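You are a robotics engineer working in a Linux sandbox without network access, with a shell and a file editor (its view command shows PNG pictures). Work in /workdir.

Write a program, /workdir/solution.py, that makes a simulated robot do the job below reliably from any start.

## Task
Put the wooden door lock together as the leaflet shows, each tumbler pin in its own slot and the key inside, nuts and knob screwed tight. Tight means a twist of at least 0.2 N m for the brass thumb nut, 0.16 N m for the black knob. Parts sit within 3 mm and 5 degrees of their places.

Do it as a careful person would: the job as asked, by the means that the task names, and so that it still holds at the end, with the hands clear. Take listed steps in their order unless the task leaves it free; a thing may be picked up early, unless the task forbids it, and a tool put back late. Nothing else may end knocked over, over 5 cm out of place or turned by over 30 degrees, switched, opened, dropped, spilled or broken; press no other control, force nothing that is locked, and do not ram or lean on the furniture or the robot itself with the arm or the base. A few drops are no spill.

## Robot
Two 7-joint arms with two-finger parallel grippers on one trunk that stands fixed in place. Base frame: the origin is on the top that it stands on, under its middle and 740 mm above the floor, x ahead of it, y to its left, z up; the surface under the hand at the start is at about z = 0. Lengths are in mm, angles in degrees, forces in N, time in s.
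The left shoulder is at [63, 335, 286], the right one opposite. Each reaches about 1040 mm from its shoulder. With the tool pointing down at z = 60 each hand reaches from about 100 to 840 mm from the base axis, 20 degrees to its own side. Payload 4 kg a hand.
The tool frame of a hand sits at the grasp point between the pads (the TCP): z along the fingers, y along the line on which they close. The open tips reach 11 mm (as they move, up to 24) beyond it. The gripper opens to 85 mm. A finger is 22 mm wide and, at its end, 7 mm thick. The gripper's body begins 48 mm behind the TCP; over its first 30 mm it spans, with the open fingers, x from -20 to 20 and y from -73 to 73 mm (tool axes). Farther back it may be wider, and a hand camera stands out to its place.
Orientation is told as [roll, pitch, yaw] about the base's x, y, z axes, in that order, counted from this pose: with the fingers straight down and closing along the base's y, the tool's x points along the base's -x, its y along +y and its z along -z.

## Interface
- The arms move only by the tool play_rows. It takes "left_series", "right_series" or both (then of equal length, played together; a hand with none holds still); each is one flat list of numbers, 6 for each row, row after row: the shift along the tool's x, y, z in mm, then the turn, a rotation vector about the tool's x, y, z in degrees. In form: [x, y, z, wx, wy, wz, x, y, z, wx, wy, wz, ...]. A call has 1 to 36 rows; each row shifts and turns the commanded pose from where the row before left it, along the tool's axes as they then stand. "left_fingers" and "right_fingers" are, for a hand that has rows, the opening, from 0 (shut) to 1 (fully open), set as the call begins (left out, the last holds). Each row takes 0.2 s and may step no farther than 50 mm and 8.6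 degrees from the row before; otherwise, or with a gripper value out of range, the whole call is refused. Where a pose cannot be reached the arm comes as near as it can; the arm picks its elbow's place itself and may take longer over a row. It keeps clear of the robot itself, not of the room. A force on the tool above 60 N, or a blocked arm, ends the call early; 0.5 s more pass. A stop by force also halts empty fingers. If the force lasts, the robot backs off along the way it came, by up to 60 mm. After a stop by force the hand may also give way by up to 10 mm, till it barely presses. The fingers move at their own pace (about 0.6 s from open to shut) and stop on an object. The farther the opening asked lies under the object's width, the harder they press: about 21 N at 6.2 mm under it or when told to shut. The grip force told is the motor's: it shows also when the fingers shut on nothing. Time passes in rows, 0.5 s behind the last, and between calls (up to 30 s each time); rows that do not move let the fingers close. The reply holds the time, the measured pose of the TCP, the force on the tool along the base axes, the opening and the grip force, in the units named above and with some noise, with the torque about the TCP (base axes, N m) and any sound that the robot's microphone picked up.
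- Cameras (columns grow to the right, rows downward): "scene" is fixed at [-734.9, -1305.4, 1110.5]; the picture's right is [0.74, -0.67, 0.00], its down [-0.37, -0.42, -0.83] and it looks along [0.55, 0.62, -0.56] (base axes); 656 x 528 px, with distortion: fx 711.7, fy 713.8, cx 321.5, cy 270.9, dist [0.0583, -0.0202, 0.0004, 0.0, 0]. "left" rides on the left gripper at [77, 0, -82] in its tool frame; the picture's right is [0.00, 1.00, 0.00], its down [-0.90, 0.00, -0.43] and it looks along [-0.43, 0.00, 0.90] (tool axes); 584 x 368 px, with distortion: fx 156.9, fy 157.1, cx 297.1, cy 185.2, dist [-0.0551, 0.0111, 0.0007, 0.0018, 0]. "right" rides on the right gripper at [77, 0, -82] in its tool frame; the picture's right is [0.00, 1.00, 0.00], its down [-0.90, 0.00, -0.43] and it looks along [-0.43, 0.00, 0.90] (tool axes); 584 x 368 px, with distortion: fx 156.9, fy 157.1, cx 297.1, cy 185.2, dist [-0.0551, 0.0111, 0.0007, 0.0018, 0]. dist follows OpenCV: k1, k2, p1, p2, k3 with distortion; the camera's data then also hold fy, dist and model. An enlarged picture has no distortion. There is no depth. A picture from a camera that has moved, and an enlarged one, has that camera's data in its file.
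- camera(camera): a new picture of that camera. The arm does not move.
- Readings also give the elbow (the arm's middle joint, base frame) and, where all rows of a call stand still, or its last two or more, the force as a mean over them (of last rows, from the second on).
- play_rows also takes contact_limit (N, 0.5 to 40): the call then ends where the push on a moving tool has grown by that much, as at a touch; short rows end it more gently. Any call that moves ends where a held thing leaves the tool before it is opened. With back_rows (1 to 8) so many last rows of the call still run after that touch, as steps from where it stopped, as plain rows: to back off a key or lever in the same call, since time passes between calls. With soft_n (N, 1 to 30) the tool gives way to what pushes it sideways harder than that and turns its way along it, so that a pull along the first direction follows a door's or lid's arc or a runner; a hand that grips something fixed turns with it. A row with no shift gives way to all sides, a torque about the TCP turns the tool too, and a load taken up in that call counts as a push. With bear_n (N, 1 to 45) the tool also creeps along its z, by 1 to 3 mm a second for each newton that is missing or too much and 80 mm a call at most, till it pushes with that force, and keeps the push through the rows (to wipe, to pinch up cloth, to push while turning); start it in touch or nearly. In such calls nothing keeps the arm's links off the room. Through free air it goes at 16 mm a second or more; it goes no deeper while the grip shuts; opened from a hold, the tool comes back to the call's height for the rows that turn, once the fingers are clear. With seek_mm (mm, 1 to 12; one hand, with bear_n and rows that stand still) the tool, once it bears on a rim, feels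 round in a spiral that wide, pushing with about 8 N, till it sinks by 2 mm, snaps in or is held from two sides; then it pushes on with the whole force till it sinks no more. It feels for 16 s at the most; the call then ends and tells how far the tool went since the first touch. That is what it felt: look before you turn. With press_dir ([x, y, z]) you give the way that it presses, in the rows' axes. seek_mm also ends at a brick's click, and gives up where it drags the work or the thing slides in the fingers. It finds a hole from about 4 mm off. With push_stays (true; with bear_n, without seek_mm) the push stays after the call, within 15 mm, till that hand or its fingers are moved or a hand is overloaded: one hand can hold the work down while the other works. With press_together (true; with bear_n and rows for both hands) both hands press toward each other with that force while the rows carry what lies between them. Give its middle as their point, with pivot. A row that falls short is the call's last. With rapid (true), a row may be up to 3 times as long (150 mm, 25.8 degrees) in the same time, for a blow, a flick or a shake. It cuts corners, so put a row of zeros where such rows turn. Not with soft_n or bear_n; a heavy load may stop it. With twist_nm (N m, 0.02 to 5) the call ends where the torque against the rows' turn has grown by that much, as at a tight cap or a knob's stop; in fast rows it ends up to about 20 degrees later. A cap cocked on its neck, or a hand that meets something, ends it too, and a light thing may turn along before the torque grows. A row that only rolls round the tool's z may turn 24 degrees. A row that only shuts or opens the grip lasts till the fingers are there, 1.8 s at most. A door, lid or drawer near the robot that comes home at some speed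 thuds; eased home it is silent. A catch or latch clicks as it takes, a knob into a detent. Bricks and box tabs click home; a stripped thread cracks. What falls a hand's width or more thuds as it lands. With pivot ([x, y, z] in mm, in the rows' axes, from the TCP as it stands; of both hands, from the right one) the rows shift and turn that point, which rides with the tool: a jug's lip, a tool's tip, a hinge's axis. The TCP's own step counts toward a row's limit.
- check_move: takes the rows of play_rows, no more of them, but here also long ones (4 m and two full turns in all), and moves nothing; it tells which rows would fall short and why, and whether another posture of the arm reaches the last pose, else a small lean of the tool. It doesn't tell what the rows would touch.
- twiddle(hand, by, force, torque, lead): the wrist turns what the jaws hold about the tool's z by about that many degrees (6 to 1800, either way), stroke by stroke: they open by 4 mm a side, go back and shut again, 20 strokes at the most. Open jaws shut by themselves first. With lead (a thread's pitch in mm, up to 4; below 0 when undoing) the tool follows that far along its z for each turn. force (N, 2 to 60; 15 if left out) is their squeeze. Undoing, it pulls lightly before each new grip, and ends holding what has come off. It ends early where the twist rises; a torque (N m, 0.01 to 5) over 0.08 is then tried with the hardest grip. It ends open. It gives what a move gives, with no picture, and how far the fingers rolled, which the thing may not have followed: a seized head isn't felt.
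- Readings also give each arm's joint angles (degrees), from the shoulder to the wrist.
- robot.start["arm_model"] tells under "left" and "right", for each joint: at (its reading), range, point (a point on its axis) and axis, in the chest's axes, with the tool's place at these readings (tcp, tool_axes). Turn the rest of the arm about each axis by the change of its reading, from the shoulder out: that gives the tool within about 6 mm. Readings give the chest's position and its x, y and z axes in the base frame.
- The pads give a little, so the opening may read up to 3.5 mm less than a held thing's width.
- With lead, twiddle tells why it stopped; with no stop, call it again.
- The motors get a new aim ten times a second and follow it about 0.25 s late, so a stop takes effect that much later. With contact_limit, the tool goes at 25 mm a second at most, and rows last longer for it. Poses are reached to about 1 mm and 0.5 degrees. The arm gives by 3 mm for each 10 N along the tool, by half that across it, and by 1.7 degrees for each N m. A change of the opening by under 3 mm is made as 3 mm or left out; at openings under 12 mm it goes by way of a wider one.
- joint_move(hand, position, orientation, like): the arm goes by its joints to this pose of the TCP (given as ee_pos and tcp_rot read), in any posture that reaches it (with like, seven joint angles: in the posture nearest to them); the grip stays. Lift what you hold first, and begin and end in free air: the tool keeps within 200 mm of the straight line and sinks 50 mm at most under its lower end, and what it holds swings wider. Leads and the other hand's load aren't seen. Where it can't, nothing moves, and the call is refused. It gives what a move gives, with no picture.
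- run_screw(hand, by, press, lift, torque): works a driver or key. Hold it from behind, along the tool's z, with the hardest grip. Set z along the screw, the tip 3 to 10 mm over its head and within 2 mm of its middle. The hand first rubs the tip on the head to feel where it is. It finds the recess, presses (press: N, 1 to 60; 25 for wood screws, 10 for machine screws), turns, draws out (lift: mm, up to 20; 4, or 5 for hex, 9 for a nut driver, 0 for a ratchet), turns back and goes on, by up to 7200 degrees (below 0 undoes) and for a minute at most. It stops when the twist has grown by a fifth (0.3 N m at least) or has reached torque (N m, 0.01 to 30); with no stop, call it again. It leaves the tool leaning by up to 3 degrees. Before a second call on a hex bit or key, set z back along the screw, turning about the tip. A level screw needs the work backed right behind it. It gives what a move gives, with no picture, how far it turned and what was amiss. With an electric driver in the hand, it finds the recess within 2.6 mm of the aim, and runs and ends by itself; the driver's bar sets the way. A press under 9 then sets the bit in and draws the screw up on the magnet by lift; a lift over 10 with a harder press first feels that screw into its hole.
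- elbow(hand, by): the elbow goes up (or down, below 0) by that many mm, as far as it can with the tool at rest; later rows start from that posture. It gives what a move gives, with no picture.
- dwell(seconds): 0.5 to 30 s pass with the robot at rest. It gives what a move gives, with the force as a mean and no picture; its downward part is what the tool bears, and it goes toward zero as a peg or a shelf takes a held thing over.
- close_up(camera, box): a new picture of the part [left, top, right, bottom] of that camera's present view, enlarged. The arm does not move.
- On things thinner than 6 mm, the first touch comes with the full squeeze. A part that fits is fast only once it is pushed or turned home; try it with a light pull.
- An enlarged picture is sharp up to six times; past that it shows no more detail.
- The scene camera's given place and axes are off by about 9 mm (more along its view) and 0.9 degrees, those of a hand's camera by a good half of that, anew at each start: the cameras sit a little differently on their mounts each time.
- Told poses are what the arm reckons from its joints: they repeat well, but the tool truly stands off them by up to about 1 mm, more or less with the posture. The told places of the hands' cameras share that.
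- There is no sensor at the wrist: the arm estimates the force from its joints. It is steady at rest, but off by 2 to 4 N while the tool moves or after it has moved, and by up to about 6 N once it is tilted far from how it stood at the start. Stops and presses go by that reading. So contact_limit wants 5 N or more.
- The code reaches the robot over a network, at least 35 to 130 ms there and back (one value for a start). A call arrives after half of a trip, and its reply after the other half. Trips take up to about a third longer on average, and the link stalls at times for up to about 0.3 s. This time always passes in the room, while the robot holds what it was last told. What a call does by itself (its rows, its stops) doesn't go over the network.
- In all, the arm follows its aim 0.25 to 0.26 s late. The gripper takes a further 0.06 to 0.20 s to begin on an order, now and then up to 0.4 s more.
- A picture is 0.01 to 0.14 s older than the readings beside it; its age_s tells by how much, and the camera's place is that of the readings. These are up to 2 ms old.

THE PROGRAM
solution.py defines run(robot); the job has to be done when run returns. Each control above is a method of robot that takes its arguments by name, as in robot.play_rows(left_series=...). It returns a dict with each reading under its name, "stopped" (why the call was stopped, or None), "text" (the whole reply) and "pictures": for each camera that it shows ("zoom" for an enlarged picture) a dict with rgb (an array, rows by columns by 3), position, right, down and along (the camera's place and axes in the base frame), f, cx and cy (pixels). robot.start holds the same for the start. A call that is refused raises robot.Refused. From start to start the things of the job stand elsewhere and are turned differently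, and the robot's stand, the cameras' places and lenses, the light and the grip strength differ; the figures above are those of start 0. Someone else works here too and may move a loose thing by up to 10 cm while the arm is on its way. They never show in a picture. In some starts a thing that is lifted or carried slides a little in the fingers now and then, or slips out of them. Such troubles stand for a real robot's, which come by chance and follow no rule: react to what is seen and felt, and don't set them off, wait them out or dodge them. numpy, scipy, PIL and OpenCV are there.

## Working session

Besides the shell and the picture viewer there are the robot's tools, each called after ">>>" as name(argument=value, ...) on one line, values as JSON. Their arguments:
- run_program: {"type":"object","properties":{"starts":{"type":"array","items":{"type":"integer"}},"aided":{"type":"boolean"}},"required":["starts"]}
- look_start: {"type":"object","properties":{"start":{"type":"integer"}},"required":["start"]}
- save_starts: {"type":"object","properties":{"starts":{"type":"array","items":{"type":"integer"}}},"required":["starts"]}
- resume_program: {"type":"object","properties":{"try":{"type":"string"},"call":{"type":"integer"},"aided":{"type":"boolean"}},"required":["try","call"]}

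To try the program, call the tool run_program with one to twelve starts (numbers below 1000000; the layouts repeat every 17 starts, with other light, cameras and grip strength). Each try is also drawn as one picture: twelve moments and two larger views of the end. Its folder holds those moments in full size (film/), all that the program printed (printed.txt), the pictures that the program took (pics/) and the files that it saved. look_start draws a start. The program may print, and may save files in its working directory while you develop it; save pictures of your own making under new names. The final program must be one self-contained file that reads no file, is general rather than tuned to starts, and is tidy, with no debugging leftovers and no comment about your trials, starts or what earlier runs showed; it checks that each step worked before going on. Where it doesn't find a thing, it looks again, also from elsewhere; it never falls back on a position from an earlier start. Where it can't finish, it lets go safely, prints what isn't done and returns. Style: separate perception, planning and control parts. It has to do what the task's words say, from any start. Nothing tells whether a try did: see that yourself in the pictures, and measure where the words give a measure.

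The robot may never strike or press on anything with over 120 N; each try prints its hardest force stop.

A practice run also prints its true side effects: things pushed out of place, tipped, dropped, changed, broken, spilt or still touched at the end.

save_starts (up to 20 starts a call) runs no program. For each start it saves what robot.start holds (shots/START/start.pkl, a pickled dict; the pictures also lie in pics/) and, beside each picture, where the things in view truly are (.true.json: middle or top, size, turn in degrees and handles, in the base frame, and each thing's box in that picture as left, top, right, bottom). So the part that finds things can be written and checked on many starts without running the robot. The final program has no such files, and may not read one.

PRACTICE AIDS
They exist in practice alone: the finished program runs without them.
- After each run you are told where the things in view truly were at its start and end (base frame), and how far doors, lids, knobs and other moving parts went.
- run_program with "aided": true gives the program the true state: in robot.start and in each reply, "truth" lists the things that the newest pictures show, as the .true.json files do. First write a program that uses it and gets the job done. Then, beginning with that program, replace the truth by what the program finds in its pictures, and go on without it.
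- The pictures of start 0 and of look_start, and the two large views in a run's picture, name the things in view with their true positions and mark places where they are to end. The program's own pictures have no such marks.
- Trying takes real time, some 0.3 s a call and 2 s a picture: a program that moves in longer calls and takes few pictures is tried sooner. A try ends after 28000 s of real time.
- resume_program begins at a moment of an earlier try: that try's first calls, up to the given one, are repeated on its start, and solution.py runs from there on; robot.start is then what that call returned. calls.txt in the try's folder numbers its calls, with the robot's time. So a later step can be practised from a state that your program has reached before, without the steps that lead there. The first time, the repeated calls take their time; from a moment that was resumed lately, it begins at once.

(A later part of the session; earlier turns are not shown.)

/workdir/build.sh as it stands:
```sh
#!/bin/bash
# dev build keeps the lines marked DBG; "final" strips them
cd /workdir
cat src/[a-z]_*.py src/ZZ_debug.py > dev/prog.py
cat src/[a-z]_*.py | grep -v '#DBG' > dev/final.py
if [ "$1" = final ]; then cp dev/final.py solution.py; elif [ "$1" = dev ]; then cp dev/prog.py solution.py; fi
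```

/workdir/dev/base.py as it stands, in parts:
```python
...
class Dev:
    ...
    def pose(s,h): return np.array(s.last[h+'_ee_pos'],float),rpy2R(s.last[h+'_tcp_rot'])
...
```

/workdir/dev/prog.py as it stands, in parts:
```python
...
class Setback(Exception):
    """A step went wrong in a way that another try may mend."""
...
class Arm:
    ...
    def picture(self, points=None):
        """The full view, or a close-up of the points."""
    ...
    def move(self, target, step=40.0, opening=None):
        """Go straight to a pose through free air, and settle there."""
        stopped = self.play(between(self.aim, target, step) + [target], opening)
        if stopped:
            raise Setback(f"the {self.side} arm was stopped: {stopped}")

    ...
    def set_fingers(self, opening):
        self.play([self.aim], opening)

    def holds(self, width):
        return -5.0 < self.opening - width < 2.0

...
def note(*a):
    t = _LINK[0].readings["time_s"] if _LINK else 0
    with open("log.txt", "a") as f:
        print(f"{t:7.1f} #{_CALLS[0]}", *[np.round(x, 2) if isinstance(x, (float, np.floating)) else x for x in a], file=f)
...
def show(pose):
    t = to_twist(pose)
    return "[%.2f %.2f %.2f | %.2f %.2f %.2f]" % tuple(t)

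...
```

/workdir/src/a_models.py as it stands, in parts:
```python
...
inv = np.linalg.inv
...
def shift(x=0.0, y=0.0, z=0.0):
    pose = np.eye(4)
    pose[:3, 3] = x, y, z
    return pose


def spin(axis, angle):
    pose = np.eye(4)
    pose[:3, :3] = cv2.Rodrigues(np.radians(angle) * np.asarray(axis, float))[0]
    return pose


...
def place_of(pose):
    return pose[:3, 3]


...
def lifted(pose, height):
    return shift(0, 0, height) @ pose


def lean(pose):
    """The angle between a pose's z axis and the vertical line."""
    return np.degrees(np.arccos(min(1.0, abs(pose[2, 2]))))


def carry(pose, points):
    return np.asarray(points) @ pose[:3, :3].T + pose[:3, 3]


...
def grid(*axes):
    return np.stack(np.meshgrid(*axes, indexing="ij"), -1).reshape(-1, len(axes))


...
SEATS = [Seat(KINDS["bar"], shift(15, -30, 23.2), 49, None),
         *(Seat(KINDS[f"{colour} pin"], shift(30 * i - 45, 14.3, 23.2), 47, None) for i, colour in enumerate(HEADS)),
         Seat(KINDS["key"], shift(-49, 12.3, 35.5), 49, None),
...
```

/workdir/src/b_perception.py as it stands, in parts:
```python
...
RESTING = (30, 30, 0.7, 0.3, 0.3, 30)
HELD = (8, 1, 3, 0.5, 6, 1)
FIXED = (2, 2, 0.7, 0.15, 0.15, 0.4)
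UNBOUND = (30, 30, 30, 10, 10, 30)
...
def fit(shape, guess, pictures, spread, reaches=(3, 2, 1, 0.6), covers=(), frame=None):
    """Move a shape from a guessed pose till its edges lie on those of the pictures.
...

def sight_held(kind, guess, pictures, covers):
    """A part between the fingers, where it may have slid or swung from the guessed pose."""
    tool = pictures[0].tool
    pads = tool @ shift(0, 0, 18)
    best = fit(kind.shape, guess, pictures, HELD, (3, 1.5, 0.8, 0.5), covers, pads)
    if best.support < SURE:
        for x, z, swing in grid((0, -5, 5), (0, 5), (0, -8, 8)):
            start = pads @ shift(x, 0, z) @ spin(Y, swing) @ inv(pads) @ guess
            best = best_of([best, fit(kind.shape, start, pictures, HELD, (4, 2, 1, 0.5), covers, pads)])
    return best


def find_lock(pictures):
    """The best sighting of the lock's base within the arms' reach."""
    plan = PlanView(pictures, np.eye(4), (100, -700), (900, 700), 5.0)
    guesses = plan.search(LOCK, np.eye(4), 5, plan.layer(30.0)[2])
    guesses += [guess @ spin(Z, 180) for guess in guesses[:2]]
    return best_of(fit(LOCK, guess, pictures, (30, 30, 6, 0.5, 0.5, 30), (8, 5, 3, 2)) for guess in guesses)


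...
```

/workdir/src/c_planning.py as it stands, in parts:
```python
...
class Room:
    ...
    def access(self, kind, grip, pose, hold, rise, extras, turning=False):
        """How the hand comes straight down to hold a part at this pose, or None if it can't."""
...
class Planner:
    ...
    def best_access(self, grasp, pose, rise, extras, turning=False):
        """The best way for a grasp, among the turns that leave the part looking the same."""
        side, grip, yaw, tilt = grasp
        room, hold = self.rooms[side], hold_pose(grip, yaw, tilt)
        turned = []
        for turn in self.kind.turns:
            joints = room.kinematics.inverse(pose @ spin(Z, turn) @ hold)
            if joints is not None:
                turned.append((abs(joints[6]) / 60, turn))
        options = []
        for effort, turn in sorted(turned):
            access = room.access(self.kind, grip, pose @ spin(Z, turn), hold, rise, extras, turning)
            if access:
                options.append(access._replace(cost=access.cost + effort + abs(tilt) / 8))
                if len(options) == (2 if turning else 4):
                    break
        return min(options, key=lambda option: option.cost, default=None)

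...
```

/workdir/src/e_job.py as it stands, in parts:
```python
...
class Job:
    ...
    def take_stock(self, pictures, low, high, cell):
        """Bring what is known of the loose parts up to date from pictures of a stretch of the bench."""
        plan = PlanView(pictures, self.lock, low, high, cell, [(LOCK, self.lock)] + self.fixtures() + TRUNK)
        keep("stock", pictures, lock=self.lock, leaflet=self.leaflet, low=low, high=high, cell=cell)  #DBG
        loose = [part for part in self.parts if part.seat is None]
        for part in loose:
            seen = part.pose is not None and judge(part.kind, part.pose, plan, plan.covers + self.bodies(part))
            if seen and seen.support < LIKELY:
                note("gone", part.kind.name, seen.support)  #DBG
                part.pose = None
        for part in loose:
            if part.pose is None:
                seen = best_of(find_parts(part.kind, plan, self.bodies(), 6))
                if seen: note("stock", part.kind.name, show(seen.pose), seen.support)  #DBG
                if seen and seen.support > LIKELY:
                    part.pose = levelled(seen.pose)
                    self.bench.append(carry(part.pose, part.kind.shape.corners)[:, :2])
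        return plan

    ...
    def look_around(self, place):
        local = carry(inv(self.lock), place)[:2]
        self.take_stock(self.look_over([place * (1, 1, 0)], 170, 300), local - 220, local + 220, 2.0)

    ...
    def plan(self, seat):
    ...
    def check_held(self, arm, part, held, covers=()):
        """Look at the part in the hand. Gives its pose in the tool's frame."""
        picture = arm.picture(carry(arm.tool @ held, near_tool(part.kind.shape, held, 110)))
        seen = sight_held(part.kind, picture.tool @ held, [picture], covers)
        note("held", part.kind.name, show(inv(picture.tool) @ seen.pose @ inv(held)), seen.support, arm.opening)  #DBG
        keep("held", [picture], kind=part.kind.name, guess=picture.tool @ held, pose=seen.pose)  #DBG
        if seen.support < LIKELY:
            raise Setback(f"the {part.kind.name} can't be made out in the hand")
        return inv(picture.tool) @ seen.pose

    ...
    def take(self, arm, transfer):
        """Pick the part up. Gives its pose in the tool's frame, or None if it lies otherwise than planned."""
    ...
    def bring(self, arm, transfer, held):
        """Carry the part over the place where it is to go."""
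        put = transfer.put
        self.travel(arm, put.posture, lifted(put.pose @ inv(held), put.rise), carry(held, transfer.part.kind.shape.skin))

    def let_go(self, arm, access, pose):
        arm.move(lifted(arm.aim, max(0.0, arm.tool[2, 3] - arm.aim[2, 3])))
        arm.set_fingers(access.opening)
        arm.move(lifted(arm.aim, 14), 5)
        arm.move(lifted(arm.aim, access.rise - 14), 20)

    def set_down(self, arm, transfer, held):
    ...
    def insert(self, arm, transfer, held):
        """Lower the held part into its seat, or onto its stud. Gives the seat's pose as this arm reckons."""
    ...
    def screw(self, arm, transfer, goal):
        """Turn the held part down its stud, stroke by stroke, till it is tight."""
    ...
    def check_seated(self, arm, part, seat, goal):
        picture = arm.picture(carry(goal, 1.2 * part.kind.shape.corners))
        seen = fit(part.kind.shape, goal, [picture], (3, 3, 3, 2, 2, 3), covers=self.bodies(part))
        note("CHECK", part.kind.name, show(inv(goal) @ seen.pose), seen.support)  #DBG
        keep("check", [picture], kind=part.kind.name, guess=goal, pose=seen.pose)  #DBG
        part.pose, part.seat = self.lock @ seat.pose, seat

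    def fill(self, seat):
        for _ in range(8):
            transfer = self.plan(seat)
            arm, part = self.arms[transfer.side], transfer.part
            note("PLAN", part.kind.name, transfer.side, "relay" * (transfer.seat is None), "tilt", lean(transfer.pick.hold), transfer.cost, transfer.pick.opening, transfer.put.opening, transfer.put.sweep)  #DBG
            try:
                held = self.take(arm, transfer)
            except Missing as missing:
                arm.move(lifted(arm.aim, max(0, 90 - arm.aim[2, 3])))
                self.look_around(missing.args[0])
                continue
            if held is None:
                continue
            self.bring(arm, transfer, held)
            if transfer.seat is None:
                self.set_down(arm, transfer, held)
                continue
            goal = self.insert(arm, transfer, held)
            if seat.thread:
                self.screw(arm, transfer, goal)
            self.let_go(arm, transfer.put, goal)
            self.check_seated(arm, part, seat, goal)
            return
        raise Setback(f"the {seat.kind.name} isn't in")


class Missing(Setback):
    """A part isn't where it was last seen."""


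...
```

View /workdir/pics/a.png

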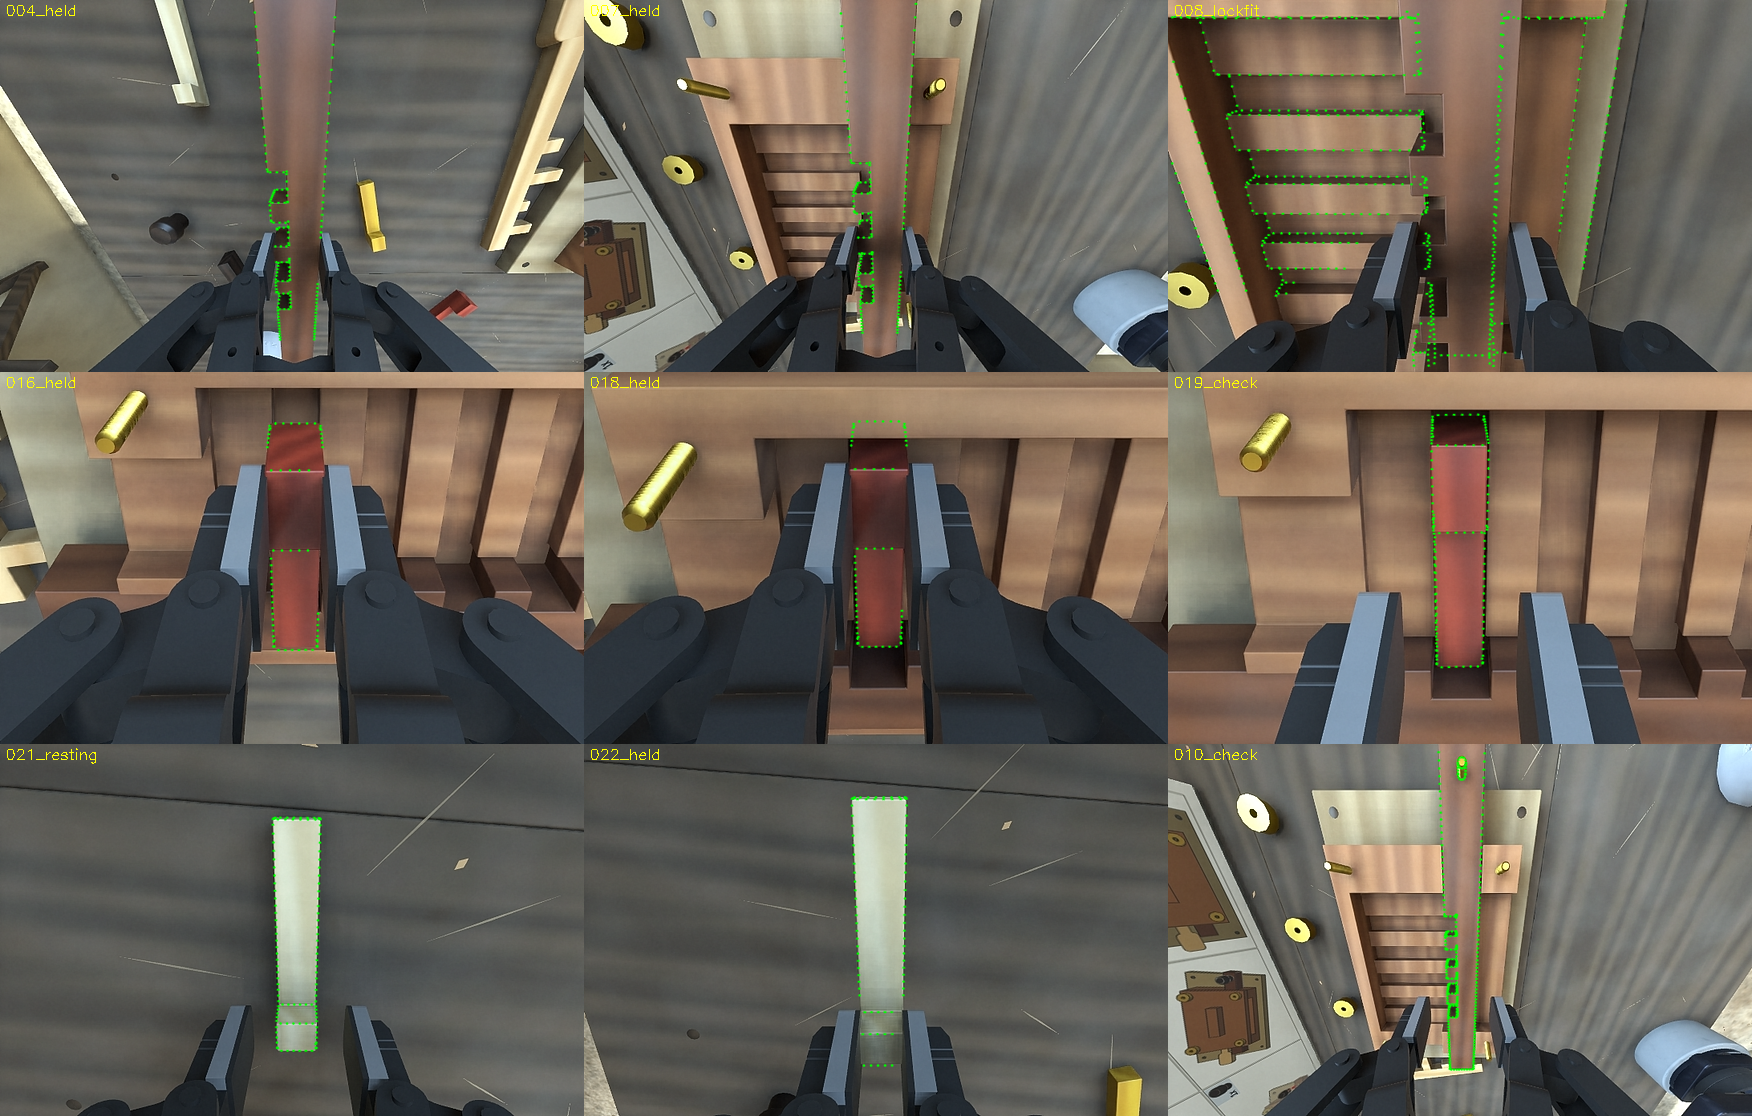

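```bash
cd /workdir; python - <<'E'
b=open('src/b_perception.py').read()
i=b.index('def sight_held('); j=b.index('def find_lock(')
b=b[:i]+'''def sight_held(kind, guess, pictures, covers):
    """A part between the fingers, where it may have slid or swung from the guessed pose."""
    pads = pictures[0].tool @ shift(0, 0, 18)
    best = fit(kind.shape, guess, pictures, UNMOVED, (1.5, 0.8, 0.5), covers, pads)
    for x, z, swing in grid((0, -4, 4), (0, 4), (0, -6, 6)):
        if best.support > 0.93 or (best.support > 0.8 and (x or z or swing)):
            break
        start = pads @ shift(x, 0, z) @ spin(Y, swing) @ inv(pads) @ guess
        slid = fit(kind.shape, start, pictures, SLID, (3, 1.5, 0.8, 0.5), covers, pads)
        best = slid if slid.support > best.support + 0.06 else best
    return best


'''+b[j:]
b=b.replace("HELD = (8, 1, 3, 0.5, 6, 1)\n","UNMOVED = (0.7, 1, 0.3, 0.3, 0.3, 0.5)\nSLID = (3, 1, 1.5, 0.4, 4, 0.6)\n")
open('src/b_perception.py','w').write(b)

c=open('src/c_planning.py').read()
c=c.replace('''        options = []
        for effort, turn in sorted(turned):''','''        options, turned_away = [], carry(inv(hold), self.kind.shape.middle)[0] < -20
        for effort, turn in sorted(turned):''')
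c=c.replace("cost=access.cost + effort + abs(tilt) / 8))","cost=access.cost + effort + abs(tilt) / 8 + 2 * turned_away))")
open('src/c_planning.py','w').write(c)

a=open('src/a_models.py').read()
a=a.replace("shift(30 * i - 45, 14.3, 23.2)","shift(30 * i - 45, 14.6, 23.2)")
open('src/a_models.py','w').write(a)

e=open('src/e_job.py').read()
i=e.index('    def fill(self, seat):'); j=e.index('class Missing')
e=e[:i]+'''    def carry_out(self, arm, transfer):
        held = self.take(arm, transfer)
        if held is None:
            return
        self.bring(arm, transfer, held)
        if transfer.seat is None:
            return self.set_down(arm, transfer, held)
        goal = self.insert(arm, transfer, held)
        if transfer.seat.thread:
            self.screw(arm, transfer, goal)
        self.let_go(arm, transfer.put, goal)
        self.check_seated(arm, transfer.part, transfer.seat, goal)

    def fill(self, seat):
        for _ in range(10):
            transfer = self.plan(seat)
            arm, part = self.arms[transfer.side], transfer.part
            note("PLAN", part.kind.name, transfer.side, "relay" * (transfer.seat is None), "tilt", lean(transfer.pick.hold), transfer.cost, transfer.pick.opening, transfer.put.opening, transfer.put.sweep)  #DBG
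            try:
                self.carry_out(arm, transfer)
            except Setback as trouble:
                note("SETBACK", trouble, show(arm.tool), arm.opening)  #DBG
                if arm.holds(transfer.grip.width):
                    raise
                place = place_of(arm.tool if part.pose is None else part.pose)
                arm.move(lifted(arm.aim, max(0, 110 - arm.aim[2, 3])))
                arm.set_fingers(85)
                self.look_around(place)
                if part.pose is None: raise Setback("lost")  #DBG
            if part.seat:
                return
        raise Setback(f"the {seat.kind.name} isn't in")


'''+e[j:]
e=e.replace('''        part.pose = None
        arm.move(lifted(tool, pick.rise), 20)''','''        self.check_held(arm, part, inv(pick.hold))  #DBG
        part.pose = None
        arm.move(lifted(tool, pick.rise), 20)''')
e=e.replace('''        note("held", part.kind.name, show(inv(picture.tool) @ seen.pose @ inv(held)), seen.support, arm.opening)''','''        note("held", part.kind.name, show(shift(0, 0, -18) @ inv(picture.tool) @ seen.pose @ inv(held) @ shift(0, 0, 18)), seen.support, arm.opening)''')
open('src/e_job.py','w').write(e)
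E
./build.sh dev
```

```text
(no output)
```

>>> run_program(starts=[0,1,9,3,7,12])

```text
start 0: the program ran to its end; ended at 132 s after 51 calls; force stops 0; side effects: none; picture: runs/015_start0/film.png
truly, at the start (base frame, mm): notched sliding bar middle [447.0, 275.0, 18.0], turned 3.0 degrees; red tumbler pin middle [469.0, 53.0, 12.0], turned -162.0 degrees; cream tumbler pin middle [180.0, 76.0, 12.0], turned 168.0 degrees; black tumbler pin middle [366.0, 193.0, 12.0], turned 105.0 degrees; yellow tumbler pin middle [500.0, -41.0, 12.0], turned -51.0 degrees; toothed wooden key middle [295.0, -24.0, 6.0], turned 4.0 degrees; lock front board middle [216.0, -513.0, 15.0], turned -59.0 degrees; brass thumb nut middle [489.0, -383.0, 7.0], turned -28.0 degrees; brass thumb nut middle [498.0, -466.0, 7.0], turned -67.0 degrees; brass thumb nut middle [498.0, -239.0, 7.0], turned -20.0 degrees; brass thumb nut middle [185.0, -256.0, 7.0], turned 135.0 degrees; black knob middle [207.0, 239.0, 16.0], turned 56.0 degrees; lock leaflet middle [678.0, -223.0, 133.0], turned -89.0 degrees
truly, at the end (base frame, mm): notched sliding bar middle [417.0, -260.0, 56.0], turned 4.0 degrees; red tumbler pin middle [469.0, 53.0, 12.0], turned -162.0 degrees; cream tumbler pin middle [180.0, 76.0, 12.0], turned 168.0 degrees; black tumbler pin middle [366.0, 193.0, 12.0], turned 105.0 degrees; yellow tumbler pin middle [500.0, -41.0, 12.0], turned -51.0 degrees; toothed wooden key middle [295.0, -24.0, 6.0], turned 4.0 degrees; lock front board middle [216.0, -513.0, 15.0], turned -59.0 degrees; brass thumb nut middle [460.0, -435.0, 7.0], turned -48.0 degrees; brass thumb nut middle [488.0, -484.0, 7.0], turned -99.0 degrees; brass thumb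 nut middle [441.0, -414.0, 7.0], turned 59.0 degrees; brass thumb nut middle [185.0, -256.0, 7.0], turned 135.0 degrees; black knob middle [207.0, 239.0, 16.0], turned 56.0 degrees
lost

start 1: the program ran to its end; ended at 349 s after 215 calls; force stops 0; side effects: lock front is still touched; picture: runs/015_start1/film.png
truly, at the start (base frame, mm): notched sliding bar middle [162.0, 78.0, 18.0], turned 94.0 degrees; red tumbler pin middle [263.0, 105.0, 12.0], turned -95.0 degrees; cream tumbler pin middle [80.0, -24.0, 12.0], turned -169.0 degrees; black tumbler pin middle [444.0, 145.0, 12.0], turned 14.0 degrees; yellow tumbler pin middle [249.0, 154.0, 12.0], turned -114.0 degrees; toothed wooden key middle [359.0, 53.0, 6.0], turned -90.0 degrees; lock front board middle [933.0, -72.0, 15.0], turned 115.0 degrees; brass thumb nut middle [676.0, 152.0, 7.0], turned -80.0 degrees; brass thumb nut middle [527.0, 135.0, 7.0], turned -27.0 degrees; brass thumb nut middle [729.0, -200.0, 7.0], turned -138.0 degrees; brass thumb nut middle [782.0, -106.0, 7.0], turned 98.0 degrees; black knob middle [72.0, 122.0, 16.0], turned -59.0 degrees; lock leaflet middle [481.0, 313.0, 133.0], turned 1.0 degrees
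truly, at the end (base frame, mm): notched sliding bar middle [604.0, -35.0, 42.0], turned 0.0 degrees; red tumbler pin middle [545.0, 10.0, 36.0], turned 1.0 degrees; cream tumbler pin middle [575.0, 11.0, 36.0], turned 0.0 degrees; black tumbler pin middle [605.0, 9.0, 36.0], turned 0.0 degrees; yellow tumbler pin middle [635.0, 9.0, 36.0], turned 0.0 degrees; toothed wooden key middle [541.0, 7.0, 42.0], turned 0.0 degrees; lock front board middle [917.0, -70.0, 27.0], turned 133.0 degrees; brass thumb nut middle [676.0, 152.0, 7.0], turned -80.0 degrees; brass thumb nut middle [527.0, 135.0, 7.0], turned -27.0 degrees; brass thumb nut middle [729.0, -200.0, 7.0], turned -138.0 degrees; brass thumb nut middle [782.0, -106.0, 7.0], turned 98.0 degrees; black knob middle [72.0, 122.0, 16.0], turned -59.0 degrees; cover bead middle [1081.0, -5.0, 6.0], turned 90.0 degrees; cover bead middle [1145.0, -5.0, 6.0], turned 90.0 degrees; louvre slat middle [1210.0, -30.0, 30.0], turned 166.0 degrees; louvre slat middle [1240.0, -30.0, 30.0], turned 166.0 degrees
the left arm was stopped: stopped in row 5 (left hand): the arm was blocked; the commanded pose is now the measured one

start 9: the program ran to its end; ended at 1083 s after 609 calls; force stops 0; side effects: lock nut is still touched; picture: runs/015_start9/film.png
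truly, at the start (base frame, mm): notched sliding bar middle [360.0, 271.0, 18.0], turned -1.0 degrees; red tumbler pin middle [167.0, 54.0, 12.0], turned -117.0 degrees; cream tumbler pin middle [475.0, 355.0, 12.0], turned 94.0 degrees; black tumbler pin middle [241.0, 347.0, 12.0], turned -71.0 degrees; yellow tumbler pin middle [331.0, 192.0, 12.0], turned 107.0 degrees; toothed wooden key middle [403.0, 48.0, 6.0], turned -170.0 degrees; lock front board middle [302.0, -462.0, 15.0], turned 73.0 degrees; brass thumb nut middle [575.0, -429.0, 7.0], turned -132.0 degrees; brass thumb nut middle [496.0, -275.0, 7.0], turned 27.0 degrees; brass thumb nut middle [470.0, -73.0, 7.0], turned -99.0 degrees; brass thumb nut middle [494.0, -175.0, 7.0], turned 33.0 degrees; black knob middle [323.0, 409.0, 16.0], turned -80.0 degrees; lock leaflet middle [641.0, -85.0, 133.0], turned -89.0 degrees
truly, at the end (base frame, mm): notched sliding bar middle [315.0, -155.0, 42.0], turned -90.0 degrees; cream tumbler pin middle [360.0, -125.0, 36.0], turned -90.0 degrees; black tumbler pin middle [360.0, -155.0, 36.0], turned -90.0 degrees; yellow tumbler pin middle [359.0, -185.0, 36.0], turned -90.0 degrees; toothed wooden key middle [358.0, -92.0, 42.0], turned -90.0 degrees; lock front board middle [346.0, -139.0, 64.0], turned -90.0 degrees; brass thumb nut middle [404.0, -228.0, 70.0], turned 12.0 degrees; brass thumb nut middle [286.0, -51.0, 69.0], turned 128.0 degrees; brass thumb nut middle [404.0, -52.0, 69.0], turned -114.0 degrees; brass thumb nut middle [286.0, -228.0, 69.0], turned -23.0 degrees; black knob middle [323.0, 409.0, 16.0], turned -80.0 degrees; lock leaflet middle [641.0, -85.0, 133.0], turned -89.0 degrees
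the nut doesn't get tight

start 3: the program ran to its end; ended at 333 s after 148 calls; force stops 0; side effects: none; picture: runs/015_start3/film.png
truly, at the start (base frame, mm): notched sliding bar middle [427.0, 316.0, 18.0], turned -1.0 degrees; red tumbler pin middle [156.0, 236.0, 12.0], turned 22.0 degrees; cream tumbler pin middle [584.0, 196.0, 12.0], turned 136.0 degrees; black tumbler pin middle [409.0, 368.0, 12.0], turned 102.0 degrees; yellow tumbler pin middle [304.0, 167.0, 12.0], turned 57.0 degrees; toothed wooden key middle [251.0, 60.0, 6.0], turned -2.0 degrees; lock front board middle [388.0, -462.0, 15.0], turned -53.0 degrees; brass thumb nut middle [493.0, -201.0, 7.0], turned -48.0 degrees; brass thumb nut middle [222.0, -182.0, 7.0], turned 26.0 degrees; brass thumb nut middle [509.0, -145.0, 7.0], turned 81.0 degrees; brass thumb nut middle [559.0, -388.0, 7.0], turned -132.0 degrees; black knob middle [234.0, 347.0, 16.0], turned 136.0 degrees; lock leaflet middle [657.0, -104.0, 133.0], turned -91.0 degrees
truly, at the end (base frame, mm): notched sliding bar middle [315.0, -155.0, 42.0], turned -90.0 degrees; red tumbler pin middle [359.0, -95.0, 36.0], turned -90.0 degrees; cream tumbler pin middle [500.0, -84.0, 7.0], turned -47.0 degrees; black tumbler pin middle [409.0, 368.0, 12.0], turned 102.0 degrees; yellow tumbler pin middle [304.0, 167.0, 12.0], turned 57.0 degrees; toothed wooden key middle [251.0, 60.0, 6.0], turned -2.0 degrees; lock front board middle [388.0, -462.0, 15.0], turned -53.0 degrees; brass thumb nut middle [493.0, -201.0, 7.0], turned -48.0 degrees; brass thumb nut middle [222.0, -182.0, 7.0], turned 26.0 degrees; brass thumb nut middle [509.0, -145.0, 7.0], turned 81.0 degrees; brass thumb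 nut middle [559.0, -388.0, 7.0], turned -132.0 degrees; black knob middle [234.0, 347.0, 16.0], turned 136.0 degrees; lock leaflet middle [657.0, -104.0, 133.0], turned -91.0 degrees
the cream pin isn't in

start 7: the program ran to its end; ended at 1044 s after 636 calls; force stops 0; side effects: none; picture: runs/015_start7/film.png
truly, at the start (base frame, mm): notched sliding bar middle [375.0, 155.0, 18.0], turned 0.0 degrees; red tumbler pin middle [513.0, -111.0, 12.0], turned -161.0 degrees; cream tumbler pin middle [352.0, 345.0, 12.0], turned 63.0 degrees; black tumbler pin middle [357.0, 246.0, 12.0], turned 85.0 degrees; yellow tumbler pin middle [201.0, -73.0, 12.0], turned -105.0 degrees; toothed wooden key middle [284.0, 89.0, 6.0], turned -4.0 degrees; lock front board middle [326.0, -588.0, 15.0], turned 170.0 degrees; brass thumb nut middle [499.0, -327.0, 7.0], turned -19.0 degrees; brass thumb nut middle [476.0, -263.0, 7.0], turned -178.0 degrees; brass thumb nut middle [571.0, -494.0, 7.0], turned 99.0 degrees; brass thumb nut middle [558.0, -440.0, 7.0], turned 49.0 degrees; black knob middle [574.0, 200.0, 16.0], turned 150.0 degrees; lock leaflet middle [663.0, -160.0, 133.0], turned -87.0 degrees; cover bead middle [345.0, -731.0, 6.0], turned 0.0 degrees; cover bead middle [345.0, -795.0, 6.0], turned 0.0 degrees
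truly, at the end (base frame, mm): notched sliding bar middle [315.0, -256.0, 42.0], turned -90.0 degrees; red tumbler pin middle [360.0, -195.0, 36.0], turned -90.0 degrees; cream tumbler pin middle [360.0, -225.0, 36.0], turned -90.0 degrees; black tumbler pin middle [359.0, -255.0, 36.0], turned -90.0 degrees; yellow tumbler pin middle [359.0, -285.0, 36.0], turned -90.0 degrees; toothed wooden key middle [358.0, -191.0, 42.0], turned -90.0 degrees; lock front board middle [346.0, -239.0, 64.0], turned -90.0 degrees; brass thumb nut middle [286.0, -328.0, 70.0], turned -85.0 degrees; brass thumb nut middle [404.0, -152.0, 68.0], turned 161.0 degrees; brass thumb nut middle [286.0, -152.0, 69.0], turned 140.0 degrees; brass thumb nut middle [404.0, -328.0, 69.0], turned 55.0 degrees; black knob middle [316.0, -386.0, 70.0], turned 125.0 degrees

start 12: the program ran to its end; ended at 231 s after 120 calls; force stops 0; side effects: none; picture: runs/015_start12/film.png
truly, at the start (base frame, mm): notched sliding bar middle [418.0, 392.0, 18.0], turned -166.0 degrees; red tumbler pin middle [408.0, 205.0, 12.0], turned -101.0 degrees; cream tumbler pin middle [218.0, 13.0, 12.0], turned -49.0 degrees; black tumbler pin middle [208.0, 250.0, 12.0], turned -28.0 degrees; yellow tumbler pin middle [470.0, -58.0, 12.0], turned -4.0 degrees; toothed wooden key middle [385.0, 99.0, 6.0], turned -4.0 degrees; lock front board middle [279.0, -448.0, 15.0], turned -69.0 degrees; brass thumb nut middle [534.0, -24.0, 7.0], turned 7.0 degrees; brass thumb nut middle [528.0, -138.0, 7.0], turned -69.0 degrees; brass thumb nut middle [516.0, -318.0, 7.0], turned -25.0 degrees; brass thumb nut middle [159.0, -228.0, 7.0], turned -78.0 degrees; black knob middle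 [610.0, 221.0, 16.0], turned -106.0 degrees; lock leaflet middle [679.0, -141.0, 133.0], turned -91.0 degrees
truly, at the end (base frame, mm): notched sliding bar middle [315.0, -154.0, 42.0], turned -90.0 degrees; red tumbler pin middle [361.0, -95.0, 36.0], turned -90.0 degrees; cream tumbler pin middle [359.0, -125.0, 36.0], turned -90.0 degrees; black tumbler pin middle [208.0, 250.0, 12.0], turned -28.0 degrees; yellow tumbler pin middle [470.0, -58.0, 12.0], turned -4.0 degrees; toothed wooden key middle [385.0, 99.0, 6.0], turned -4.0 degrees; lock front board middle [279.0, -448.0, 15.0], turned -69.0 degrees; brass thumb nut middle [534.0, -24.0, 7.0], turned 7.0 degrees; brass thumb nut middle [528.0, -138.0, 7.0], turned -69.0 degrees; brass thumb nut middle [516.0, -318.0, 7.0], turned -25.0 degrees; brass thumb nut middle [159.0, -228.0, 7.0], turned -78.0 degrees; black knob middle [610.0, 221.0, 16.0], turned -106.0 degrees; lock leaflet middle [679.0, -141.0, 133.0], turned -91.0 degrees
lost
```

```bash
cd /workdir; for s in 0 3 12; do echo == $s; grep -E "PLAN|SETB|FAIL|HEARD|gone|stock|play|gripped" runs/015_start$s/log.txt | grep -v kept | tail -n +13 | cut -c1-190 | head -40; done
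```

```text
== 0
   84.2 #35 PLAN bar left  tilt 0.0 2.97 50 40 None
  121.3 #42 gripped 30.0 20.8
  127.7 #47 SETBACK the left arm was stopped: stopped (left hand): the held thing left the tool; the commanded pose is now the measured one [311.70 -245.80 128.60 | -128.22 125.97 -2.77] 0.0
  131.7 #51 gone nut 0.13
  131.7 #51 gone nut 0.23
  131.7 #51 stock bar [244.32 -244.58 0.04 | 0.01 -0.01 82.87] 0.19
  131.7 #51 stock nut [449.43 -231.40 0.00 | 0.01 0.01 -90.04] 0.36
  131.7 #51 stock nut [449.43 -231.40 0.00 | 0.01 0.01 -90.04] 0.36
  131.7 #51 FAILED lost
== 3
   88.3 #35 PLAN bar left  tilt 0.0 2.79 50 40 None
  122.8 #42 gripped 30.0 27.9
  136.1 #55   play left stopped in row 5 (left hand): the force on the tool changed by as much as was asked; the commanded pose now lies on the row's line, as far along as the tool got [0.2,
  140.8 #61 PLAN red pin right  tilt 25.0 14.33 34 24 None
  158.4 #69 gripped 14.0 28.3
  177.7 #81   play right stopped in row 5 (right hand): the force on the tool changed by as much as was asked; the commanded pose now lies on the row's line, as far along as the tool got [-2
  182.4 #87 PLAN cream pin left  tilt 0.0 9.75 34 18 None
  201.7 #95 gripped 14.0 27.4
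  211.4 #100   HEARD heard: thud
  211.4 #100 SETBACK the left arm was stopped: stopped (left hand): the held thing left the tool; the commanded pose is now the measured one [463.10 -38.40 142.20 | -104.73 146.29 0.09] 0.0
  215.2 #104 stock cream pin [505.08 -87.87 0.03 | -0.00 -0.01 140.47] 0.49
  215.2 #104 PLAN cream pin right  tilt 0.0 10.02 34 18 None
  227.8 #108 PLAN cream pin left  tilt 0.0 7.06 34 18 None
  240.0 #112 PLAN cream pin right  tilt 0.0 10.05 34 18 None
  252.2 #116 PLAN cream pin left  tilt 0.0 7.06 34 18 None
  263.9 #120 PLAN cream pin right  tilt 0.0 10.02 34 18 None
  280.8 #128 PLAN cream pin left  tilt 0.0 7.06 34 18 None
  292.3 #132 PLAN cream pin right  tilt 0.0 10.03 34 18 None
  309.2 #140 PLAN cream pin left  tilt 0.0 7.06 34 18 None
  320.8 #144 PLAN cream pin right  tilt 0.0 10.03 34 18 None
  333.0 #148 FAILED the cream pin isn't in
== 12
   87.6 #35 PLAN bar left  tilt 0.0 8.43 50 40 None
  123.5 #42 gripped 30.0 36.8
  142.1 #55   play left stopped in row 6 (left hand): the force on the tool changed by as much as was asked; the commanded pose now lies on the row's line, as far along as the tool got [-1.1
  147.0 #61 PLAN red pin left  tilt 0.0 9.14 34 20 None
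  162.4 #68 gripped 14.0 36.9
  180.8 #87 PLAN cream pin left  tilt 0.0 9.83 28 18 None
  197.1 #94 gripped 14.0 36.9
  215.2 #113 PLAN black pin left  tilt 0.0 9.69 34 18 None
  226.7 #116 SETBACK [346.59 107.93   0.  ] [323.90 110.00 105.30 | 179.62 -8.00 -0.01] 34.1
  231.2 #120 gone black pin 0.4
  231.2 #120 stock black pin [217.59 241.57 0.00 | 0.00 0.00 -36.92] 0.39
  231.2 #120 FAILED lost
```

```bash
cd /workdir; grep -v kept runs/015_start7/log.txt | awk '/PLAN key/{f=1} f' | cut -c1-150 | sed 's/  */ /g' | awk '/PLAN nut/{n++} n<2 || n>3' | head -150
```

```text
 258.1 #164 PLAN key left tilt 12.0 7.53 54 44 None
 268.9 #167 resting key [-0.38 0.89 0.04 | -0.02 0.01 -0.11] 0.86
 272.4 #170 resting key [0.19 -0.11 0.15 | -0.01 0.04 0.03] 0.83
 273.6 #171 gripped 34.1 26.0
 273.6 #172 held key [0.14 0.27 -0.20 | -0.01 0.02 -0.16] 0.87 34.1
 275.2 #174 held key [0.12 0.30 -0.19 | 0.00 0.04 -0.17] 0.84 34.1
 280.0 #177 held key [-0.03 -0.19 -0.14 | 0.01 -0.07 0.02] 0.87 34.1
 280.0 #178 lockfit [-0.35 -0.17 0.05 | 0.11 -0.03 -0.07] 0.97
 280.0 #178 off [0.09 0.35 56.05 | -0.17 0.06 0.23]
 281.5 #180 held key [0.01 0.02 -0.13 | -0.01 -0.06 0.02] 0.83 34.1
 281.5 #181 lockfit [-0.12 0.14 0.32 | 0.11 -0.04 -0.09] 0.96
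 281.5 #181 off [-0.01 0.30 17.20 | -0.18 0.13 0.23]
 286.4 #184 down False [-0.28 0.28 0.53 | -0.09 -0.17 0.21] [-0.2, 2.1, 5.0]
 286.4 #185 held key [0.01 0.11 -0.12 | -0.01 -0.03 -0.05] 0.82 34.1
 286.4 #185 seated [-0.26 0.27 0.59 | -0.09 -0.14 0.26]
 291.1 #190 CHECK key [0.08 0.19 1.40 | -0.24 -0.61 -0.08] 0.82
 291.1 #190 PLAN front board right tilt 0.0 3.7 45 35 None
 299.3 #194 resting front board [0.38 -0.21 -0.12 | 0.09 -0.04 0.07] 0.83
 302.7 #197 resting front board [-0.29 0.04 -0.04 | 0.04 -0.03 0.04] 0.74
 304.2 #198 gripped 26.0 25.9
 304.2 #199 held front board [-0.40 -0.22 -0.07 | -0.05 -0.10 0.09] 0.83 26.0
 305.8 #201 held front board [-0.37 -0.09 -0.01 | 0.07 -0.12 0.06] 0.86 26.0
 310.1 #204 held front board [-0.07 -0.04 -0.06 | -0.10 0.05 0.00] 0.85 26.0
 310.1 #205 lockfit [0.00 0.00 -0.00 | 0.00 0.00 -0.00] 0.0
 310.1 #205 off [0.03 -0.03 42.94 | 0.13 -0.07 -0.17]
 311.4 #207 held front board [-0.01 -0.07 -0.04 | -0.02 -0.03 0.03] 0.84 26.0
 311.4 #208 lockfit [0.00 0.00 -0.00 | 0.00 0.00 -0.00] 0.0
 311.4 #208 off [0.64 -0.66 27.28 | 0.05 -0.09 -0.29]
 315.0 #210 play right stopped in row 10 (right hand): the force on the tool changed by as much as was asked; the commanded pose now lies on the ro
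 315.0 #210 down True [0.44 -0.29 6.88 | 0.15 -0.09 -0.29] [-0.5, -2.0, -0.8]
 315.0 #211 held front board [-0.02 0.01 6.15 | -0.02 -0.01 -0.04] 0.83 26.0
 315.0 #211 seated [0.47 -0.26 0.73 | 0.17 -0.10 -0.25]
 319.6 #216 CHECK front board [0.44 0.68 0.60 | -0.30 0.01 -0.27] 0.86
 319.6 #216 PLAN nut right tilt 0.0 18.2 45.5 35.5 [120, 120]
 334.1 #219 resting nut [-0.58 0.85 0.10 | -0.05 -0.01 -0.07] 0.95
 337.6 #222 resting nut [-0.10 0.06 0.18 | -0.06 -0.02 0.08] 0.98
 339.3 #223 gripped 23.9 25.4
 339.3 #224 held nut [-0.83 0.24 -0.18 | -0.01 -0.06 0.00] 0.98 23.9
 340.9 #226 held nut [-0.81 0.25 -0.18 | -0.01 -0.07 0.00] 1.0 23.9
 342.5 #228 held nut [0.00 0.01 -0.04 | -0.01 -0.08 -0.00] 1.0 23.9
 342.5 #229 lockfit [0.28 -0.03 0.46 | 0.07 -0.02 0.02] 0.82
 342.5 #229 off [-0.43 -0.55 30.59 | -0.14 -0.10 -0.13]
 343.9 #231 held nut [0.05 -0.02 -0.04 | -0.01 -0.08 -0.00] 1.0 23.9
 343.9 #232 lockfit [0.08 -0.05 0.72 | -0.01 0.00 0.02] 0.84
 343.9 #232 off [0.06 -0.10 15.32 | -0.07 -0.11 -0.12]
 346.4 #234 play right stopped in row 4 (right hand): the force on the tool changed by as much as was asked; the commanded pose now lies on the row
 346.4 #234 down True [-0.03 -0.13 11.02 | -0.07 -0.21 -0.12] [-0.8, -2.7, 0.9]
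 346.4 #235 held nut [-0.02 0.02 -0.03 | -0.00 -0.07 0.00] 0.98 23.9
 346.4 #235 seated [-0.01 -0.11 11.05 | -0.07 -0.29 -0.12]
 347.6 #237 held nut [0.04 -0.02 -0.03 | -0.01 -0.08 -0.00] 1.0 23.9
 347.6 #238 lockfit [0.14 -0.09 0.83 | 0.03 -0.06 0.01] 0.81
 347.6 #238 off [-0.04 0.11 23.23 | -0.14 -0.27 -0.12]
 348.8 #240 held nut [0.03 -0.01 -0.03 | -0.00 -0.06 0.00] 1.0 23.9
 348.8 #241 lockfit [0.09 -0.18 0.78 | -0.01 -0.00 0.02] 0.81
 348.8 #241 off [-0.00 -0.15 14.95 | -0.07 -0.13 -0.13]
 351.3 #243 play right stopped in row 5 (right hand): the force on the tool changed by as much as was asked; the commanded pose now lies on the row
 351.3 #243 down True [0.22 -0.16 10.25 | -0.07 -0.13 -0.13] [-1.6, -1.6, -0.2]
 351.3 #244 held nut [-0.17 0.01 -0.06 | -0.01 -0.07 0.00] 0.98 23.9
 351.3 #244 seated [0.40 -0.15 10.31 | -0.06 -0.20 -0.13]
 352.6 #246 held nut [0.04 -0.00 -0.03 | -0.01 -0.08 -0.00] 1.0 23.9
 352.6 #247 lockfit [0.21 -0.18 0.73 | 0.05 -0.07 0.02] 0.8
 352.6 #247 off [0.48 0.09 23.93 | -0.13 -0.19 -0.13]
 353.7 #249 held nut [0.04 -0.02 -0.05 | -0.01 -0.08 -0.00] 1.0 23.9
 353.7 #250 lockfit [0.03 0.12 0.66 | 0.02 -0.01 0.02] 0.82
 353.7 #250 off [0.61 -0.02 15.49 | -0.06 -0.38 -0.12]
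 356.6 #252 play right stopped in row 6 (right hand): the force on the tool changed by as much as was asked; the commanded pose now lies on the row
 356.6 #252 down True [1.16 0.11 5.58 | -0.06 0.12 -0.12] [-0.8, -1.2, 1.5]
 356.6 #253 held nut [-0.09 -0.00 -0.03 | -0.01 -0.06 0.00] 1.0 23.9
 356.6 #253 seated [1.26 0.11 5.61 | -0.05 0.06 -0.12]
 360.2 #254 play right None [0.7, 1.2, -0.5] [0.21, 0.18, 0.02] 23.9
 370.6 #259 play right None [2.7, -1.8, -1.0] [0.16, 0.26, -0.07] 23.9
 383.1 #264 play right None [1.9, -3.0, 0.8] [0.13, 0.16, -0.06] 23.9
 393.7 #269 play right None [0.6, -1.1, 1.7] [-0.18, 0.09, 0.0] 23.9
 404.0 #274 play right None [4.0, -1.8, 0.3] [0.11, 0.63, 0.01] 23.9
 414.4 #279 play right None [1.5, -2.1, -0.7] [0.24, 0.25, 0.05] 23.9
 424.9 #284 play right None [1.3, -2.5, -1.6] [0.22, 0.3, -0.14] 23.9
 437.2 #289 play right None [-2.3, -3.0, 0.1] [0.11, -0.27, -0.07] 23.9
 447.9 #294 play right None [1.5, -1.6, -0.1] [0.19, -0.08, -0.11] 23.9
 458.3 #299 play right None [2.4, -0.4, 1.8] [0.2, 0.27, -0.08] 23.9
 466.5 #304 play right stopped in row 4 (right hand): the torque grew by the amount asked; the commanded pose is now the measured one [0.8, -3.0, 1
 467.6 #305 rest [0.01, 0.02, 0.07]
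 467.6 #305 tight? 2520 0.0
 470.3 #307 over [0.45, 0.32, -0.17]
 471.3 #308 open [0.34, 0.33, -0.1]
 475.3 #313 CHECK nut [0.89 0.76 -0.51 | 0.48 -0.40 0.00] 1.0
 794.9 #483 PLAN nut right tilt 0.0 18.37 45.5 35.5 [120, 120]
 799.6 #486 resting nut [-0.52 -1.10 0.17 | -0.05 0.02 -0.02] 0.96
 803.0 #489 resting nut [-0.18 -0.22 0.02 | -0.05 0.02 0.00] 0.99
 804.5 #490 gripped 23.9 25.8
 804.5 #491 held nut [-0.01 0.24 -0.03 | 0.01 -0.06 0.00] 0.98 23.9
 806.1 #493 held nut [0.01 0.22 -0.02 | 0.00 -0.07 -0.00] 1.0 23.9
 810.2 #496 held nut [-0.02 0.02 -0.01 | -0.00 -0.05 0.00] 1.0 23.9
 810.2 #497 lockfit [0.57 -0.60 -0.13 | -0.05 0.07 -0.19] 0.87
 810.2 #497 off [-0.16 -0.70 30.98 | 0.08 0.08 -0.02]
 811.5 #499 held nut [-0.00 0.01 -0.00 | -0.01 -0.05 -0.00] 0.98 23.9
 811.5 #500 lockfit [0.50 -0.40 0.34 | 0.01 0.02 -0.17] 0.91
 811.5 #500 off [0.49 -0.01 15.16 | 0.01 -0.28 -0.04]
 814.5 #502 play right stopped in row 6 (right hand): the force on the tool changed by as much as was asked; the commanded pose now lies on the row
 814.5 #502 down True [0.61 0.30 5.66 | -0.09 0.22 -0.04] [-0.5, -1.4, 1.0]
 814.5 #503 held nut [-0.11 -0.01 -0.06 | 0.01 -0.08 0.00] 1.0 23.9
 814.5 #503 seated [0.73 0.29 5.71 | -0.10 0.15 -0.04]
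 818.1 #504 play right None [0.1, 2.0, -0.4] [0.13, -0.04, -0.08] 23.9
 828.6 #509 play right None [2.3, -0.3, 1.2] [0.02, -0.02, -0.05] 23.9
 841.0 #514 play right None [2.8, -0.5, -0.8] [-0.13, 0.16, -0.11] 23.9
 851.8 #519 play right None [2.8, -0.2, 1.0] [-0.07, 0.12, -0.16] 23.9
 864.0 #524 play right None [2.3, -3.5, 1.0] [0.18, 0.06, -0.09] 23.9
 875.9 #529 play right None [1.4, -1.0, 0.4] [0.09, 0.0, -0.09] 23.9
 886.2 #534 play right None [3.9, -0.8, 1.0] [0.05, 0.21, -0.04] 23.9
 896.3 #539 play right None [4.2, -5.2, 1.3] [0.26, 0.24, -0.02] 23.9
 910.1 #544 play right None [2.5, 0.6, 1.3] [0.06, 0.17, -0.03] 23.9
 922.9 #549 play right None [2.2, 2.7, 3.7] [0.08, 0.42, -0.09] 23.9
 931.3 #554 play right stopped in row 3 (right hand): the torque grew by the amount asked; the commanded pose is now the measured one [-0.9, -1.4, 
 932.4 #555 rest [0.28, 0.02, -0.01]
 932.4 #555 tight? 2520 0.0
 935.1 #557 over [0.05, 0.14, -0.1]
 936.1 #558 open [0.06, 0.24, -0.06]
 940.1 #563 CHECK nut [-0.29 1.32 -0.26 | 0.37 -0.13 -0.00] 0.98
 940.1 #563 PLAN knob right tilt 12.0 29.31 48 38 [108, 108]
 952.2 #567 resting knob [-2.32 -0.40 -0.77 | 0.02 -0.00 0.00] 0.64
 955.1 #569 play right stopped in row 6 (right hand): the force on the tool changed by as much as was asked; the commanded pose now lies on the row
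 955.1 #569 SETBACK the fingers met something on their way to the knob [574.00 197.80 56.00 | -120.84 121.05 12.70] 48.9
 959.6 #573 gone knob 0.07
 959.6 #573 stock knob [616.80 127.10 -0.00 | -0.07 0.01 -90.03] 0.56
 959.6 #573 PLAN knob right tilt 12.0 30.07 48 38 [108, 108]
 977.8 #576 resting knob [-0.21 1.48 -0.38 | 0.05 -0.01 0.09] 0.61
 981.3 #579 resting knob [0.18 0.53 -0.44 | 0.01 -0.03 -0.18] 0.57
 982.8 #580 gripped 27.6 25.8
 982.8 #581 held knob [1.28 0.26 -1.35 | -0.04 2.14 0.02] 0.67 27.6
 984.6 #583 held knob [-0.12 0.24 -0.11 | -0.01 -0.05 0.01] 0.62 27.6
 992.9 #586 held knob [1.52 -0.07 -1.28 | 0.06 1.13 -0.03] 0.56 27.6
 992.9 #587 lockfit [-1.13 -0.32 0.28 | 0.01 0.01 -0.04] 0.6
 992.9 #587 off [-3.12 0.87 45.79 | 0.06 1.17 0.27]
 994.5 #589 held knob [0.08 0.01 -0.06 | -0.01 -0.01 0.01] 0.62 27.6
 994.5 #590 lockfit [-0.50 -0.65 1.62 | 0.07 0.05 -0.01] 0.78
 994.5 #590 off [0.81 -0.99 14.86 | -0.26 -0.08 -0.16]
 997.2 #592 play right stopped in row 4 (right hand): the force on the tool changed by as much as was asked; the commanded pose now lies on the row
 997.2 #592 down True [-0.66 -0.02 11.66 | -0.26 0.02 -0.16] [0.6, -1.4, 0.9]
 997.2 #593 held knob [0.02 0.03 -0.05 | -0.03 0.01 0.02] 0.62 27.6
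 997.2 #593 seated [-0.69 0.02 11.71 | -0.23 0.03 -0.17]
 998.8 #595 held knob [0.06 -0.04 -0.06 | 0.02 0.02 -0.02] 0.66 27.6
 998.8 #596 lockfit [-0.24 -0.25 0.32 | 0.02 0.01 -0.06] 0.58
 998.8 #596 off [0.01 -0.11 24.91 | -0.31 0.08 -0.11]
 1000.1 #598 held knob [0.04 0.04 -0.04 | -0.01 0.02 0.00] 0.62 27.6
 1000.1 #599 lockfit [-0.28 -0.59 1.65 | 0.07 0.05 -0.01] 0.82
 1000.1 #599 off [0.42 -0.29 15.05 | -0.25 -0.04 -0.17]
 1002.7 #601 play right stopped in row 4 (right hand): the force on the tool changed by as much as was asked; the commanded pose now lies on the row
 1002.7 #601 down True [-0.71 -0.16 11.55 | -0.25 0.06 -0.17] [0.0, -2.0, 1.9]
 1002.7 #602 held knob [0.02 -0.03 -0.03 | 0.00 0.02 -0.00] 0.63 27.6
 1002.7 #602 seated [-0.73 -0.19 11.57 | -0.25 0.08 -0.16]
 1004.3 #604 held knob [0.01 -0.02 -0.03 | 0.01 0.01 -0.01] 0.59 27.6
```

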